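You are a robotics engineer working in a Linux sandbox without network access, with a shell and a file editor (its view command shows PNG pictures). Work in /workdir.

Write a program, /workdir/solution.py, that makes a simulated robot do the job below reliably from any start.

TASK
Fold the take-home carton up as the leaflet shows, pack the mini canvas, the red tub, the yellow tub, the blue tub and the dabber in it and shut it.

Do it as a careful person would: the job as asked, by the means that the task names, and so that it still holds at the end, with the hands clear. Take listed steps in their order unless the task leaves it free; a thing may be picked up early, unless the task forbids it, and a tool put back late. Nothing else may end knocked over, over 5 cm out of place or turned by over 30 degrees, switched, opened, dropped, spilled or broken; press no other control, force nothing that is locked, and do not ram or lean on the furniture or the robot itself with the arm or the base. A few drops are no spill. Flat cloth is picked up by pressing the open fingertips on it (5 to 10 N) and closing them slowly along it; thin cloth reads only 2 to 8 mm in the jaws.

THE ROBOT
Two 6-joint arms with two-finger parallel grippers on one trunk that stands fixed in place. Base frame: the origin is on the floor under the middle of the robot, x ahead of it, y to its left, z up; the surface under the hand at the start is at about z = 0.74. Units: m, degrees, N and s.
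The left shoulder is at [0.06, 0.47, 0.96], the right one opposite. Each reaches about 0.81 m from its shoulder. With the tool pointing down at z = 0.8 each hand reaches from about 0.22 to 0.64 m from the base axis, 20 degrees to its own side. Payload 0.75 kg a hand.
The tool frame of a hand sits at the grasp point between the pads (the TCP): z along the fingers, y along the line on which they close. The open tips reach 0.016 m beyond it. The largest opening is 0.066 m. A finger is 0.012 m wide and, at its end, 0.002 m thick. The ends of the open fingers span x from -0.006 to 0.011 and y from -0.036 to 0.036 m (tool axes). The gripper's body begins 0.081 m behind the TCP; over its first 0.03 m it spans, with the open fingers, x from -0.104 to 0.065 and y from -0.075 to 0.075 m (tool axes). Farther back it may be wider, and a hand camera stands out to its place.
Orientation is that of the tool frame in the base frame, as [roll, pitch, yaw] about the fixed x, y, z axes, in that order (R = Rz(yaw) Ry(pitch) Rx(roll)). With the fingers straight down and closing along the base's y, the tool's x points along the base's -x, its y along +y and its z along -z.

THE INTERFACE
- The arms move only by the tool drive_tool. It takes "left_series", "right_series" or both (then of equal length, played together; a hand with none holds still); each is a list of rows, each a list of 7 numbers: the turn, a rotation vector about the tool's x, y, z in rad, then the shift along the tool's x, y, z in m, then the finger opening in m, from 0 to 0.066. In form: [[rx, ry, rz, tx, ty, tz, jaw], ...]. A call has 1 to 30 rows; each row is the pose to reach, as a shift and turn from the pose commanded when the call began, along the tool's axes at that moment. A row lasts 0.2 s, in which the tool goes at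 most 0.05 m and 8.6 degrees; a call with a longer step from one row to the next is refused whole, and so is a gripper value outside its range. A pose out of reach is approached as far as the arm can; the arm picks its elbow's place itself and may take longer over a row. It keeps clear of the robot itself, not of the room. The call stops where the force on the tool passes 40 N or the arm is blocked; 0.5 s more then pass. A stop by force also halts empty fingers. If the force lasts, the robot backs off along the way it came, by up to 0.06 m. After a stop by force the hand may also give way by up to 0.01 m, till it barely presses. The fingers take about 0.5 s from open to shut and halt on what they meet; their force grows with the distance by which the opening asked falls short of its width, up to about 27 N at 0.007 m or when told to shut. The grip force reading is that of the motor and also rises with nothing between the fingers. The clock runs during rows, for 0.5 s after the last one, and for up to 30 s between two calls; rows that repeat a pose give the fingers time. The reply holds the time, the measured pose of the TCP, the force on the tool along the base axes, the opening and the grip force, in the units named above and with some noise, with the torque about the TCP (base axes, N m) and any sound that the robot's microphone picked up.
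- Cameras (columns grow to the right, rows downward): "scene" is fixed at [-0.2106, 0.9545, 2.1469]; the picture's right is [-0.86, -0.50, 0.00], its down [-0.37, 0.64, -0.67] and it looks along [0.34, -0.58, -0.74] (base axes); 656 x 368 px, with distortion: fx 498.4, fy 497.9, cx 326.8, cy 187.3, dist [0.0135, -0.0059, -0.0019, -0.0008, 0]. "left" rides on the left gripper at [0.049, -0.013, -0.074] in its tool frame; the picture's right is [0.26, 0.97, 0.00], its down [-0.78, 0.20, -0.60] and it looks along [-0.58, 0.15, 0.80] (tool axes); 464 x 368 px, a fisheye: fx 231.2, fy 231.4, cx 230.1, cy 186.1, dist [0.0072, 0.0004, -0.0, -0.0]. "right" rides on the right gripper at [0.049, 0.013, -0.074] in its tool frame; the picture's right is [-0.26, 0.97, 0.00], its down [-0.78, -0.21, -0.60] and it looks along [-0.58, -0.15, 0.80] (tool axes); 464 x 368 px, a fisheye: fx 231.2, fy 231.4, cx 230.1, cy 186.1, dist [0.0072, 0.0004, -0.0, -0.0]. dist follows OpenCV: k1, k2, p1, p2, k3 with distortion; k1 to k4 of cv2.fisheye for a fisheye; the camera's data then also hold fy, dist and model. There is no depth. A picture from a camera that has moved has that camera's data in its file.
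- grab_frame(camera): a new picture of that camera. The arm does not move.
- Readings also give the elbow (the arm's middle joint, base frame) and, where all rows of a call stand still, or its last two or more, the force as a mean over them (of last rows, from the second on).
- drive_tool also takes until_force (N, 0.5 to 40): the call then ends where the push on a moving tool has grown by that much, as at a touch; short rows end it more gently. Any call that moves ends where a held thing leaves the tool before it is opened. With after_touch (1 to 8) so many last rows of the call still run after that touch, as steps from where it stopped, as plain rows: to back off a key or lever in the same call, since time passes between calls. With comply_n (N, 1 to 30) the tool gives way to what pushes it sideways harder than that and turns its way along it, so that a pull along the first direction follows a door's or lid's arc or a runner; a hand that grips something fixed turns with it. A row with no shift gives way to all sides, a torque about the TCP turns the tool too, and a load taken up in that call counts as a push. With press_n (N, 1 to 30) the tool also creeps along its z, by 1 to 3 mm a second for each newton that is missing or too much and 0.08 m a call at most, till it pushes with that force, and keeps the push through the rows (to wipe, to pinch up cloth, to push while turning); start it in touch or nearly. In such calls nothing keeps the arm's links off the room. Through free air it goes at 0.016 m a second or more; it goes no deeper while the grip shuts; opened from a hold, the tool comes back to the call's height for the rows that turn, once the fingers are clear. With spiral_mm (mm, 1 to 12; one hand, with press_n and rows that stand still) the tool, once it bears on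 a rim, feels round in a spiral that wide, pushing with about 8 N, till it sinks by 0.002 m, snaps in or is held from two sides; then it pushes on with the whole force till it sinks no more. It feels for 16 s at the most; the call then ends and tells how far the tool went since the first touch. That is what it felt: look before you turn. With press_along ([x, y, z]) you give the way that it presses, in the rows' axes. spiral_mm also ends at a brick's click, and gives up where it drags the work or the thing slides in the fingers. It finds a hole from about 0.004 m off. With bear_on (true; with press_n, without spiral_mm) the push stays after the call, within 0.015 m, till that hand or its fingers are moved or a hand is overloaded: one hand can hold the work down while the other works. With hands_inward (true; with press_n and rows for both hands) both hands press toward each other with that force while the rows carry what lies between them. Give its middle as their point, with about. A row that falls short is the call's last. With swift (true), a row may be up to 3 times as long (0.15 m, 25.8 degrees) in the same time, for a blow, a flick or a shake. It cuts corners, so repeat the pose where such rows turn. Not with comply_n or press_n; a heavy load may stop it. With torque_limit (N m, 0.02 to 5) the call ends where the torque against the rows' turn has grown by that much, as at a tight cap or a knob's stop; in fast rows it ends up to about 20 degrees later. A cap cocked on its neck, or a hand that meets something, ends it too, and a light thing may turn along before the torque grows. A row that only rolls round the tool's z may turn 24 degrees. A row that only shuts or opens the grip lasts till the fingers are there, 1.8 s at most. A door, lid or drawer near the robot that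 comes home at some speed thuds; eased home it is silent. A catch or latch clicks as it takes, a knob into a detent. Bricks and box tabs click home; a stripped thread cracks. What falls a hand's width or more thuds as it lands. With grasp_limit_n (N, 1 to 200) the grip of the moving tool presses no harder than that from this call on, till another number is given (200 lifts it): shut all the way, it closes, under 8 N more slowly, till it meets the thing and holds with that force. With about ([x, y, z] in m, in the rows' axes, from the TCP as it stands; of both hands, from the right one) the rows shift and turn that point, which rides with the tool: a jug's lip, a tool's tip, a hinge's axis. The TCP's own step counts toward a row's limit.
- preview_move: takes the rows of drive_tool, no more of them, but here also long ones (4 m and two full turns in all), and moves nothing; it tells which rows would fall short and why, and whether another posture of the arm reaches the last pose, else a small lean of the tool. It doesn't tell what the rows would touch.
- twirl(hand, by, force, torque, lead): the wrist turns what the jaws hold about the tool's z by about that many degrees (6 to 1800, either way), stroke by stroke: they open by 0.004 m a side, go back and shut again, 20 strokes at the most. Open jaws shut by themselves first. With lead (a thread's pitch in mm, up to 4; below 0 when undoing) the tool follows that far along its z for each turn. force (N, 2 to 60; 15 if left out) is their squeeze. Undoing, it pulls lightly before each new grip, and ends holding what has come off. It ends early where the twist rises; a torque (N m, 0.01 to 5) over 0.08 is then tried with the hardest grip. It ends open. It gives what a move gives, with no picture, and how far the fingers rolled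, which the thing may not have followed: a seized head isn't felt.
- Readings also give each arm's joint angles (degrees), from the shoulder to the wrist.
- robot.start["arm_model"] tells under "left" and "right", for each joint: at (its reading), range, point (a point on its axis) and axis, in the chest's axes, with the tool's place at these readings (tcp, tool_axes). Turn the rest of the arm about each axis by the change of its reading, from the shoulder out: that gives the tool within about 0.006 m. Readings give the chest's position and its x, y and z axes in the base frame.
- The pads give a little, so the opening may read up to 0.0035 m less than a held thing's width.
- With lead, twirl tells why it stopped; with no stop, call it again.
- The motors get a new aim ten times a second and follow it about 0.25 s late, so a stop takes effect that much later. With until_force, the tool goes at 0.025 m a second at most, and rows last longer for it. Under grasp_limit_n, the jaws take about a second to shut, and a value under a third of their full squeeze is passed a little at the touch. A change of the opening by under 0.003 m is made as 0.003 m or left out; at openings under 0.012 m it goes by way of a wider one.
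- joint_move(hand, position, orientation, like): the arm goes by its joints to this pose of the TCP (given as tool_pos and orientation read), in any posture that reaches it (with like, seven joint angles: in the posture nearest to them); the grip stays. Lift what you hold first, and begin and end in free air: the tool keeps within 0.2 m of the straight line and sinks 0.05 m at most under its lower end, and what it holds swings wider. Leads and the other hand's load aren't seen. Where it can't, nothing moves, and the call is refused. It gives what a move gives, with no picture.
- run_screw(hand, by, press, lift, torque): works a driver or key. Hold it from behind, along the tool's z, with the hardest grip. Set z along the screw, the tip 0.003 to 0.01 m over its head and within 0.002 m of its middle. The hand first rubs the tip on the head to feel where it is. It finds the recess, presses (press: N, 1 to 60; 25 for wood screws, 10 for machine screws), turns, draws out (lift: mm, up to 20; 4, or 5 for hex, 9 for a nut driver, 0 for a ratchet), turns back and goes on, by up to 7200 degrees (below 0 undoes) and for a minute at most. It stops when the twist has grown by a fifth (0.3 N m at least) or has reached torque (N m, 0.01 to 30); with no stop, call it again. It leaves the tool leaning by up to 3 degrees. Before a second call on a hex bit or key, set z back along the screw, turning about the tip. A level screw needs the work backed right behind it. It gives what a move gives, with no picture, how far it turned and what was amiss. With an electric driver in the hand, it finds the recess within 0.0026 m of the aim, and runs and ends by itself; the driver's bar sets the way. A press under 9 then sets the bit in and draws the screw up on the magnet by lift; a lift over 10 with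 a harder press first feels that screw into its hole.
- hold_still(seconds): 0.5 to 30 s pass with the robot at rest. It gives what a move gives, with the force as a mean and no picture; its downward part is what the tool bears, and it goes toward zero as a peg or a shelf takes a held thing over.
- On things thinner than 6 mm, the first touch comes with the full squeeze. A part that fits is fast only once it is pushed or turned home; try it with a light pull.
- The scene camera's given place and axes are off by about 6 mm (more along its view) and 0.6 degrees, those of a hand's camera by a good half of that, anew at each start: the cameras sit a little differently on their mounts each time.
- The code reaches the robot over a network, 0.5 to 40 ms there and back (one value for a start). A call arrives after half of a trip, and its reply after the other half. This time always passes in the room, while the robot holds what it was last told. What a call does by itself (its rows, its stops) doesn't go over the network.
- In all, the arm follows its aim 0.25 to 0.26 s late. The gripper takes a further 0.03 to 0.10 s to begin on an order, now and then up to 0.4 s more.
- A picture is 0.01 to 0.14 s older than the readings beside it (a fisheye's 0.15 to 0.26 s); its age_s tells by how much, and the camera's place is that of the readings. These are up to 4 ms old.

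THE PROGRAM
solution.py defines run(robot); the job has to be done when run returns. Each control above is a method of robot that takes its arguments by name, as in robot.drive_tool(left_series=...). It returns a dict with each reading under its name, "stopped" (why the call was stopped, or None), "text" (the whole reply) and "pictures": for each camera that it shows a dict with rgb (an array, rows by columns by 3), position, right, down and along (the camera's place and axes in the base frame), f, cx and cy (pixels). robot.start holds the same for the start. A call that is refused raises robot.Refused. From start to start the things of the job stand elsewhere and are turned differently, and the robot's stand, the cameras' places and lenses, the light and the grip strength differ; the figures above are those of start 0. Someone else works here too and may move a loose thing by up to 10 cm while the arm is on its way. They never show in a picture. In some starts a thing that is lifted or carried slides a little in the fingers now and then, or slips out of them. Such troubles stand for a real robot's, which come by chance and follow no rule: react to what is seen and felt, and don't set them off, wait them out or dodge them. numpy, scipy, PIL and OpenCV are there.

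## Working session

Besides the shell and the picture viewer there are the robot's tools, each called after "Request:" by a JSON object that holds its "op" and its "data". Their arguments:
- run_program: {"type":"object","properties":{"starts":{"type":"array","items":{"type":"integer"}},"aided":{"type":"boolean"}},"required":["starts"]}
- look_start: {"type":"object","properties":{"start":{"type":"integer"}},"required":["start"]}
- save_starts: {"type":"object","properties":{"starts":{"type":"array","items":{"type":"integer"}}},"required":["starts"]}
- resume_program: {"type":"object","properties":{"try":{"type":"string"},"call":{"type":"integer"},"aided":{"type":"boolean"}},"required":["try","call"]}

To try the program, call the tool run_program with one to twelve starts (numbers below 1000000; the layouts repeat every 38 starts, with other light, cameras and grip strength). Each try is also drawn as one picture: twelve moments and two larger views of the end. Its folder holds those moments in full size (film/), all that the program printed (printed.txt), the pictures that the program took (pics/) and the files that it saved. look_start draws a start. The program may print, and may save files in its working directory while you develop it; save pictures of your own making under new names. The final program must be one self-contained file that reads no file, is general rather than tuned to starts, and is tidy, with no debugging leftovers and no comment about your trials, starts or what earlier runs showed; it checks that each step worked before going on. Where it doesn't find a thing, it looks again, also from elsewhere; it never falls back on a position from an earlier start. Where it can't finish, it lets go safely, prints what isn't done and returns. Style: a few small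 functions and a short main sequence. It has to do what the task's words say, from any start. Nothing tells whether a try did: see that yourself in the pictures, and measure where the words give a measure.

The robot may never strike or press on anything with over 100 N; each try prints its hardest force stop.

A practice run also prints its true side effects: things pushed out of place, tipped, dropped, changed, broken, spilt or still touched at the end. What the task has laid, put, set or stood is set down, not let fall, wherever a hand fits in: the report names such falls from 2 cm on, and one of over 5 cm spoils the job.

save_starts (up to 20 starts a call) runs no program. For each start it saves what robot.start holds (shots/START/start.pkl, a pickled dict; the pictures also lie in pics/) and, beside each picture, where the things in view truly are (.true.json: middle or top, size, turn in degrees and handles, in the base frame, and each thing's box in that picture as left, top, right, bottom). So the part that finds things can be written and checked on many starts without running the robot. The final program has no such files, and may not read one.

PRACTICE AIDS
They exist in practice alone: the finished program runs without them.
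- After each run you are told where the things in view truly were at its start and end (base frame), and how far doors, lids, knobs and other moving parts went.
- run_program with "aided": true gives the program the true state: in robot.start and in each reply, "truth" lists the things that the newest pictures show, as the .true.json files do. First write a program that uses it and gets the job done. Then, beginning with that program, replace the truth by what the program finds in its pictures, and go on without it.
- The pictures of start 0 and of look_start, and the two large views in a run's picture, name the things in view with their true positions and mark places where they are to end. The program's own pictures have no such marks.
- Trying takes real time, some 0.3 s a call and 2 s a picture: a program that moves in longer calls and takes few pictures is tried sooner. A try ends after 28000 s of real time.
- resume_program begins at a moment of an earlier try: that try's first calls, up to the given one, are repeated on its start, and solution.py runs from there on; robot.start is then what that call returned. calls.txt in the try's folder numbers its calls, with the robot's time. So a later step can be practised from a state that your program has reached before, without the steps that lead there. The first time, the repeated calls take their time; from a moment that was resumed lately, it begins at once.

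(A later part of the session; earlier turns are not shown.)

```bash
cd /workdir; cat dev/track0.py dev/rig2.py
```

```text
NAMES = list(PANELS)
HINGES = NAMES[1:]
def _lineage(n): return [] if n == 'base' else _lineage(PANELS[n][0]) + [n]
MOVED_BY = np.array([[j in _lineage(n) for j in HINGES] for n in NAMES])
def _edges(step=0.005):
    """Points along the panels' borders: panel, place, outward normal, and the panel creased on there (or -1)."""
    out = []
    for i, n in enumerate(NAMES):
        for o in [PANELS[n][3]] + ([s[::-1] for s in SLOTS] if n == 'base' else []):
            for a, b in zip(o, np.roll(o, -1, 0)):
                L = np.linalg.norm(b - a); m = np.array([(b - a)[1], -(b - a)[0]]) / L; k = round(L / step)
                for t in (np.arange(k) + .5) / max(k, 1):
                    p = a + (b - a) * t
                    near = [j for j, c in enumerate(NAMES) if j != i and inside(PANELS[c][3], (p + 0.0005 * m)[None])[0]]
                    if not near or near[0] > i:
                        out += [(i, (*p, z), (*m, 0), near[0] if near else -1) for z in (0, CARD)]
    return [np.array(c) for c in zip(*out)]
E_PANEL, E_POINT, E_OUT, E_CREASE = _edges()
def _hull(o):
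    v = o[ConvexHull(o).vertices]; d = np.roll(v, -1, 0) - v; m = np.c_[d[:, 1], -d[:, 0]] / np.linalg.norm(d, axis=1)[:, None]
    return m, (m * v).sum(1)
HULLS = [_hull(PANELS[n][3]) for n in NAMES]

def panel_hits(F, eye, points):
    """For each panel, where the line of sight to each point meets it (1 is at the point), or inf."""
    out = np.full((len(NAMES), len(points)), np.inf)
    for i, (m, c) in enumerate(HULLS):
        I = inv(F[i]); e = apply(I, eye); d = apply(I, points) - e
        for z in (0.0003, CARD - 0.0003):
            t = (z - e[2]) / np.where(abs(d[:, 2]) < 1e-9, 1e-9, d[:, 2])
            ok = (((e[:2] + d[:, :2] * t[:, None]) @ m.T - c).max(1) < -0.0003) & (t > 0)
            out[i] = np.minimum(out[i], np.where(ok, t, np.inf))
    return out

def turned(T, w, d):
    return pose(Rot.from_rotvec(w).as_matrix() @ T[:3, :3], T[:3, 3] + d)

class Belief:
    """A Kalman filter over the carton's pose, its crease angles and the errors of both arms."""
    CARTON, ANGLES, ARM = slice(0, 6), slice(6, 20), {'left': slice(20, 29), 'right': slice(29, 38)}
    def __init__(s, C):
        s.C0 = C; s.x = np.zeros(38)
        arm = [*np.radians([.5, .6, .8, 2, 2, 2]), .002, .002, .002]
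        s.P = np.diag(np.array([.002, .002, .05, .015, .015, .0002] + [.003] * 14 + arm * 2) ** 2)
    def carton(s, x=None):
        x = s.x if x is None else x; return turned(s.C0, x[:3], x[3:6])
    def angles(s): return dict(zip(HINGES, np.degrees(s.x[s.ANGLES])))
    def frames(s, x=None):
        x = s.x if x is None else x; F = fold(dict(zip(HINGES, np.degrees(x[s.ANGLES])))); C = s.carton(x)
        return np.array([C @ F[n] for n in NAMES])
    def reset(s, i, value, sd):
        s.x[i] = value; s.P[i, :] = s.P[:, i] = 0; s.P[i, i] = sd ** 2
    def expect(s, name, deg, sd): s.reset(6 + HINGES.index(name), np.radians(deg), np.radians(sd))
    def loosen(s, part, sd): s.P[part, part] += np.diag(np.square(sd))
    def shaken(s, shift, turn, tilt=0.):
        """The carton may have slid, turned and tipped by about this much (m, degrees)."""
        s.C0 = s.carton(); s.x[:6] = 0
        s.loosen(s.CARTON, [*np.radians([tilt, tilt, turn]), shift, shift, np.radians(tilt) * .08])
    def level(s):
        C = s.carton(); s.C0 = pose(rot(Z, np.degrees(np.arctan2(C[1, 0], C[0, 0]))), [*C[:2, 3], TABLE_Z]); s.x[:6] = 0
        for i, sd in ((0, .002), (1, .002), (5, .0002)): s.reset(i, 0, sd)
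    @staticmethod
    def arm_jacobian(h, q):
        T, P, A = chain(h, q)
        return np.block([[A.T, np.zeros((3, 3))], [np.cross(A, T[:3, 3] - P).T, np.eye(3)]])
    def true_tool(s, h, T, q, x=None, sign=1):
        e = sign * s.arm_jacobian(h, q) @ (s.x if x is None else x)[s.ARM[h]]; return turned(T, e[:3], e[3:])

    def sight(s, cam, h, T, q, mount, x):
        """The edges in view: pixel, normal, kind, and the normal shift's derivative by the state."""
        F = s.frames(x); tool = s.true_tool(h, T, q, x); eye = tool @ mount
        R = F[E_PANEL, :3, :3]; top = E_POINT[:, 2] > 0; crease = E_CREASE >= 0
        bend = np.where(crease, x[5 + E_CREASE], 0)
        local = E_POINT - E_OUT * (top * np.tan(np.clip(bend, 0, 2.1) / 2) * CARD / 2)[:, None]
        p = np.einsum('nij,nj->ni', R, local) + F[E_PANEL, :3, 3]; m = np.einsum('nij,nj->ni', R, E_OUT)
        up = R[:, :, 2] * np.where(top, 1, -1)[:, None]; v = eye[:3, 3] - p; far = np.linalg.norm(v, axis=1)
        face, cut = (up * v).sum(1) / far > 0.05, (m * v).sum(1) / far > 0.05
        uv = cam.project(p, eye); H, W = cam.rgb.shape[:2]
        k = np.flatnonzero((face | cut & ~crease) & (uv > 3).all(1) & (uv < [W - 4, H - 4]).all(1) & (p[:, 2] > TABLE_Z - .02))
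        hits = panel_hits(F, eye[:3, 3], p[k]); col = np.arange(len(k))
        hits[E_PANEL[k], col] = np.inf; hits[np.where(crease[k], E_CREASE[k], E_PANEL[k]), col] = np.inf
        first = hits.min(0); keep = first > 1 - 0.0005 / far[k]; k = k[keep]; backed = np.isfinite(first[keep])
        p, uv, face, cut, crease = p[k], uv[k], face[k], cut[k], crease[k]
        D = np.stack([(cam.project(p + 1e-4 * e, eye) - uv) / 1e-4 for e in np.eye(3)], -1)
        t = np.einsum('nij,nj->ni', D, np.cross(up[k], m[k])); size = np.linalg.norm(t, axis=1); t /= size[:, None]
        n = np.c_[t[:, 1], -t[:, 0]]; g = np.einsum('ni,nij->nj', n, D)
        flip = np.sign((g * np.where(face[:, None], m[k], up[k])).sum(1))[:, None]; n, g = n * flip, g * flip
        kind = np.where(crease, np.where(abs(bend[k]) < .45, 3, 2), np.where(face, np.where(cut | ~backed, 0, 2), 1))
        band = np.where(cut, abs((g * up[k]).sum(1)) * CARD, 0)
        J = np.zeros((len(k), 38)); J[:, :3] = np.cross(p - F[0, :3, 3], g); J[:, 3:6] = g
        for j, name in enumerate(HINGES):
            J[:, 6 + j] = MOVED_BY[E_PANEL[k], j] * (np.cross(p - apply(F[j + 1], PANELS[name][1]), g) @ (F[j + 1, :3, :3] @ PANELS[name][2]))
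        J[:, s.ARM[h]] = -np.c_[np.cross(p - tool[:3, 3], g), g] @ s.arm_jacobian(h, q)
        weight = np.clip(size * 0.005 / 4, 0, 1) * np.where((kind == 1) & (band < 2.5), 0, 1) * np.array([1, .5, .5, .25])[kind]
        k2 = weight > 0
        return uv[k2], n[k2], kind[k2], J[k2], weight[k2], E_PANEL[k][k2]

    @staticmethod
    def profiles(grey, blind, uv, n, kind, reach):
        """How strongly the picture shows each edge at each shift along its normal."""
        d = np.arange(-reach - 2, reach + 2.1, 0.5 if reach < 8 else 1.); step = round(1 / (d[1] - d[0]))
        def sample(img, side, border):
            w = (uv[:, None] + n[:, None] * d[None, :, None] + side * n[:, None, ::-1] * [1, -1]).astype(np.float32)
            return cv2.remap(img, w[..., 0], w[..., 1], cv2.INTER_LINEAR, borderValue=border)
        g = sum(sample(grey, a, 0) for a in (-2, 0, 2)) / 3; a = 2 * step; mid = g[:, a:-a]
        fall = g[:, step:-3 * step] - g[:, 3 * step:-step]
        e = np.choose(kind[:, None], [fall, -fall, 1.5 * abs(fall), 3 * (np.minimum(g[:, :-2 * a], g[:, 2 * a:]) - mid)])
        hidden = sample(blind, 0, 1)[:, a:-a] > 0
        return d[a:-a], np.where(hidden, 0, np.clip(e, 0, None)), hidden[:, hidden.shape[1] // 2]

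    def update(s, pic, h, T, q, mount):
        """Fits the model to a hand camera's picture. Returns the share of edges found, for each panel and in all."""
        cam = Cam(pic); view = (cam, h, T, q, mount)
        light = np.percentile(cam.rgb[..., 0], 90)
        blind = cv2.dilate(cv2.morphologyEx((cam.rgb.max(2) < 0.36 * light).astype(np.uint8), cv2.MORPH_OPEN, np.ones((6, 6))), np.ones((7, 7))).astype(np.float32)
        log = np.log(cam.rgb[..., 0].astype(np.float32) + 0.25 * light)
        x = s.x.copy(); info = np.linalg.inv(s.P); P = s.P
        for round_, keep in enumerate((1, .6, .35, .2, .12, .07, .04, 0, 0)):
            uv, n, kind, J, weight, panel = s.sight(*view, x)
            if len(uv) < 15: return {}, 0.
            sd = np.clip(keep * np.sqrt(((J @ s.P) * J).sum(1)), 0, 20) + 0.8
            reach = int(min(40, 2.5 * np.percentile(sd, 90)))
            d, e, hidden = s.profiles(cv2.GaussianBlur(log, (0, 0), 0.6 + reach / 25), blind, uv, n, kind, reach)
            peak = (e >= np.roll(e, 1, 1)) & (e > np.roll(e, -1, 1)); peak[:, [0, -1]] = False
            like = peak * np.clip((e - 0.012) / 0.08, 0, 1) * (1 + e)
            lo, hi = np.roll(e, 1, 1), np.roll(e, -1, 1)
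            at = d + (d[1] - d[0]) * np.clip((hi - lo) / (2 * (2 * e - lo - hi) + 1e-6), -.5, .5)
            dx = np.zeros(38)
            for _ in range(4):
                w = like * np.exp(-0.5 * ((at - (J @ dx)[:, None]) / sd[:, None]) ** 2)
                total = w.sum(1); r = (w * at).sum(1) / (total + 1e-9)
                w = weight * ~hidden * total / (total + 0.15) / (2 * sd) ** 2
                A = J.T @ (J * w[:, None]) + info
                dx = np.linalg.solve(A, J.T @ (w * r) - info @ (x - s.x))
            x += dx
        found = (total > 0.2) * weight * ~hidden; seen = weight * ~hidden * (kind < 2)
        share = {n: ((found * (kind < 2))[panel == i].sum(), seen[panel == i].sum()) for i, n in enumerate(NAMES)}
        s.debug = (uv, n, kind, hidden, total, r)
        s.fit = x, np.linalg.inv(A)
        return share, (found * (kind < 2)).sum() / (seen.sum() + 5)
    def accept(s): s.x, s.P = s.fit[0], (s.fit[1] + s.fit[1].T) / 2
def finger_outline(gap):
    pts, tan = [], []
    for s in (-1, 1):
        d = np.linspace(2, 50, 20); pts.append(np.c_[-1.18 - .346 * d, s * (gap * 500 + .03 + .092 * d), 16 - d]); tan.append(np.tile([-.346 * s, .092, -s], (20, 1)))
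        k = np.linspace(.2, .8, 6); pts.append(np.c_[-1.18 + 9.75 * k, s * (gap * 500 + .03) + 0 * k, 16 + 0 * k]); tan.append(np.tile([-s, 0, 0], (6, 1)))
        d = np.linspace(2, 35, 20); pts.append(np.c_[8.57 + .209 * d, s * (gap * 500 + 2.2 + .406 * d), 16 - d]); tan.append(np.tile([-.209 * s, -.406, s], (20, 1)))
    return np.vstack(pts) / 1000, np.vstack(tan)
def fit_mount(c, M0, gap):
    p, t3 = finger_outline(gap); x = np.zeros(6); prior = np.array([.0035] * 3 + [.005] * 3)
    M = lambda x: pose(Rot.from_rotvec(x[3:]).as_matrix() @ M0[:3, :3], M0[:3, 3] + x[:3])
    for W in [25, 15, 8, 4, 3, 2]:
        uv = c.project(p, M(x)); t = c.project(p + t3 * 1e-4, M(x)) - uv; t /= np.linalg.norm(t, axis=1)[:, None]; n = -np.c_[t[:, 1], -t[:, 0]]
        g = cv2.GaussianBlur(np.minimum(c.rgb.max(2), 255 if W < 5 else 110).astype(np.float32), (0, 0), 0.7)
        s = np.arange(-W - 1, W + 1.01, .5); q = (uv[:, None] + n[:, None] * s[None, :, None]).astype(np.float32)
        pr = cv2.remap(g, q[..., 0], q[..., 1], cv2.INTER_LINEAR); e0 = np.clip(pr[:, 2:] - pr[:, :-2], 0, None); e = e0 * (pr[:, 1:-1] < 170); s = s[1:-1]
        j = (e * np.exp(-.5 * (s / W) ** 2)).argmax(1); w = (e0 * (abs(np.arange(len(s)) - j[:, None]) <= 3)) ** 2
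        tgt = uv + n * ((w * s).sum(1) / (w.sum(1) + 1e-9))[:, None]; ok = e.max(1) > 5
        f = lambda x: ((c.project(p, M(x)) - tgt) * n).sum(1)
        for _ in range(6):
            r = f(x); J = np.stack([(f(x + 1e-5 * e) - r) / 1e-5 for e in np.eye(6)], 1)
            sg = max(.5, W / 4); w = ok / (1 + (r / sg) ** 2) / sg ** 2
            x = x - np.linalg.solve(J.T @ (J * w[:, None]) + np.diag(prior ** -2), J.T @ (w * r) + x / prior ** 2)
    return M(x)

STIFFNESS = np.radians([58, 175, 150, 60, 37, 10])
FRICTION = np.array([.2, .85, .5, .6, .35, .75])
SAG = np.array([0, -.25, .1, 0, 0, 0])
OPEN = 0.066

def between(A, B, t):
    return turned(A, turn_between(A, B) * t, (B - A)[:3, 3] * t)

class Upset(Exception):
    """A step did not go as planned."""

class Arm:
    """One arm's readings and commands."""
    def __init__(s, name, reply):
        s.name = name; s.take(reply)
        s.jaw = OPEN; s.restart()
    def take(s, r):
        h = s.name
        s.read = pose(Rot.from_euler('xyz', r[h + '_orientation'], degrees=True).as_matrix(), r[h + '_tool_pos'])
        s.q = joints_of(h, r); s.force = np.array(r[h + '_wrist_force']); s.gap = r[h + '_finger_gap']; s.grip = r[h + '_grasp_force']
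    def restart(s):
        s.command = s.goal = s.read; s.aimed = s.q; s.slack = np.zeros(6); s.trim = np.zeros(6); s.push = np.zeros(3)
    def catch_up(s, share=1., most=2):
        """Adds to the next commands what the arm has fallen short by."""
        J = Belief.arm_jacobian(s.name, s.q)[:, :6] * np.array([.1, .1, .1, 1, 1, 1])[:, None]
        short = np.degrees(np.linalg.solve(J.T @ J + 1e-4 * np.eye(6), J.T @ np.r_[.1 * turn_between(s.read, s.goal), (s.goal - s.read)[:3, 3]]))
        s.trim += np.clip(share * short, -most, most); s.aimed = s.aimed - short
    def order(s, T, push):
        """The pose to command so that the soft arm comes to T while it pushes with this force."""
        q = solve(s.name, T, s.aimed)[0]
        s.slack = np.clip(s.slack + (q - s.aimed) / 0.3, -1, 1); s.aimed = q; s.goal = T; s.push = push
        J = Belief.arm_jacobian(s.name, q)[:, :6]
        e = J @ np.radians(s.slack * FRICTION + SAG + s.trim + J[3:].T @ push / STIFFNESS)
        return turned(T, e[:3], e[3:])

class Rig:
    def __init__(s, robot):
        s.robot = robot; s.arm = {h: Arm(h, robot.start) for h in HANDS}; s.last = robot.start; s.belief = None
        s.mount = {}
        for h, a in s.arm.items():
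            cam = Cam(robot.start['pictures'][h]); s.mount[h] = fit_mount(cam, inv(a.read) @ cam.T, a.gap)
    def take(s, reply):
        s.last = reply
        for h, a in s.arm.items():
            q, F = a.q, a.force; a.take(reply); moved = abs(a.q - q).max(); load = np.linalg.norm(a.force - F) * (moved > 0.15)
            sd = np.radians(abs(a.q - q) * .006 + np.array([.05, .05, .07, .2, .2, .2]) * (min(moved / 3, 1) + load / 15))
            if s.belief: s.belief.loosen(Belief.ARM[h], [*sd, *[min(moved, 30) * 2e-5] * 3])
    def tool(s, h): return s.belief.true_tool(h, s.arm[h].read, s.arm[h].q)
    def wanted(s, h): return s.belief.true_tool(h, s.arm[h].goal, s.arm[h].aimed)
    def as_read(s, h, T, like):
        return s.belief.true_tool(h, T, solve(h, T, like)[0], sign=-1)
    def drive(s, plans, step=0.03, turn=7., **options):
        """plans: for each hand a list of (true pose, opening, push), of equal lengths; passes through them in even rows."""
        knots = {h: [(s.arm[h].goal, s.arm[h].jaw, s.arm[h].push)] + [(s.as_read(h, T, s.arm[h].aimed), j, np.array(f, float)) for T, j, f in P] for h, P in plans.items()}
        rows = {h: [] for h in plans}
        for k in range(len(next(iter(plans.values())))):
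            ends = {h: P[k:k + 2] for h, P in knots.items()}
            n = max(max(np.linalg.norm((b[0] - a[0])[:3, 3]) / step, np.degrees(np.linalg.norm(turn_between(a[0], b[0]))) / turn) for a, b in ends.values())
            n = max(1, int(np.ceil(n)))
            for t in np.arange(1, n + 1) / n:
                for h, (a, b) in ends.items():
                    rows[h].append((s.arm[h].order(between(a[0], b[0], t), a[2] + (b[2] - a[2]) * t), a[1] + (b[1] - a[1]) * t))
        s.send(rows, **options)
    def send(s, rows, **options):
        limit = 3 if options.get('swift') else 1; even = {h: [] for h in rows}
        for k in range(len(next(iter(rows.values())))):
            ends = {h: (r[k - 1][0] if k else s.arm[h].command, *r[k]) for h, r in rows.items()}
            n = int(max(max(np.linalg.norm((b - a)[:3, 3]) / .049, np.linalg.norm(turn_between(a, b)) / .148) for a, b, _ in ends.values()) / limit) + 1
            for h, (a, b, jaw) in ends.items(): even[h] += [(between(a, b, (i + 1) / n), jaw) for i in range(n)]
        for k in range(0, len(next(iter(even.values()))), 30):
            series = {}
            for h, r in even.items():
                a = s.arm[h]; local = [(inv(a.command) @ T, jaw) for T, jaw in r[k:k + 30]]
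                series[h + '_series'] = [[float(v) for v in (*Rot.from_matrix(D[:3, :3]).as_rotvec(), *D[:3, 3], np.clip(jaw, 0, OPEN))] for D, jaw in local]
                a.command, a.jaw = r[k:k + 30][-1]
            s.take(s.robot.drive_tool(**series, **options))
            if s.last['stopped']:
                for h, a in s.arm.items():
                    if h in rows or np.linalg.norm(a.force) < 12 < np.linalg.norm(a.push): a.restart()
                raise Upset(s.last['stopped'])
    def travel(s, goals, jaws=None):
        """Up, across and down through free air."""
        for h in HANDS:
            near = h not in goals and any(room(h, s.wanted(h), [], [balls(k, T)]) < 25 for k, T in goals.items())
            if near and not s.arm[h].push.any(): goals = {**goals, h: PARK[h]}
        starts = {h: s.wanted(h) for h in goals}; card = np.einsum('nij,nj->ni', s.belief.frames()[E_PANEL, :3], np.c_[E_POINT, np.ones(len(E_POINT))])
        def above(h, T):
            line = np.linspace(apply(starts[h], TIP), apply(goals[h], TIP), 12); near = np.linalg.norm(card[:, None, :2] - line[:, :2], axis=2).min(1) < 0.07
            return raised(T, max(0, card[near, 2].max(initial=0.795) + 0.035 - apply(T, TIP)[2]) * 1000)
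        far = any(np.linalg.norm((T - starts[h])[:2, 3]) > 0.02 or np.linalg.norm(turn_between(T, starts[h])) > 0.6 for h, T in goals.items())
        s.swing(*([{h: above(h, T) for h, T in poses.items()} for poses in (starts, goals)] if far else []), goals, jaws=jaws)
    def go(s, h, T=None, jaw=None, push=(0, 0, 0), **options):
        return s.drive({h: [(s.wanted(h) if T is None else T, s.arm[h].jaw if jaw is None else jaw, push)]}, **options)
    def swing(s, *stops, jaws=None):
        """Quick moves through free air, turning as the joints would."""
        plans = {h: [] for h in stops[0]}; last = {h: s.wanted(h) for h in plans}
        for k, goals in enumerate(stops):
            ends = {h: (last[h], T, solve(h, last[h])[0], solve(h, T)[0]) for h, T in goals.items()}; last = goals
            n = int(np.ceil(max(max(abs(q1 - q0).max() / 18, np.linalg.norm((B - A)[:3, 3]) / .07, np.linalg.norm(turn_between(A, B)) / .3) for A, B, q0, q1 in ends.values()) - 0.05))
            for h, (A, B, q0, q1) in ends.items():
                s.arm[h].trim[:] = 0; jaw = (jaws or {}).get(h, s.arm[h].jaw) if k or len(stops) == 1 else s.arm[h].jaw
                plans[h] += [(pose((chain(h, q0 + (q1 - q0) * t)[0] if t < 1 else B)[:3, :3], (A + (B - A) * t)[:3, 3]), jaw, (0, 0, 0)) for t in np.arange(1, n + 1) / max(n, 1)]
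        if any(plans.values()): s.drive(plans, step=.1, turn=22, swift=True)
    def settle(s, goals, within=0.001, tries=2):
        """Brings hands that are in free air exactly to these poses."""
        for _ in range(tries):
            plans = {}
            for h, T in goals.items():
                a = s.arm[h]; now = s.tool(h)
                if np.linalg.norm(apply(T, TIP) - apply(now, TIP)) < within and np.linalg.norm(turn_between(now, T)) < 15 * within: continue
                a.catch_up(); plans[h] = [(T, a.jaw, a.push)]
            if not plans: return
            s.drive(plans)
    def look(s, h):
        time.sleep(0.25)
        reply = s.robot.grab_frame(camera=h); pic = reply['pictures'][h]; a = s.arm[h]
        if h + '_tool_pos' in reply: s.take(reply)
        share, found = s.belief.update(pic, h, a.read, a.q, s.mount[h])
        if found > 0.5: s.belief.accept()
        return pic, share, found

TIP = np.array([0.0037, 0, 0.016])
def tip(side=0, gap=0.): return TIP + [0, side * gap / 2, 0]
```

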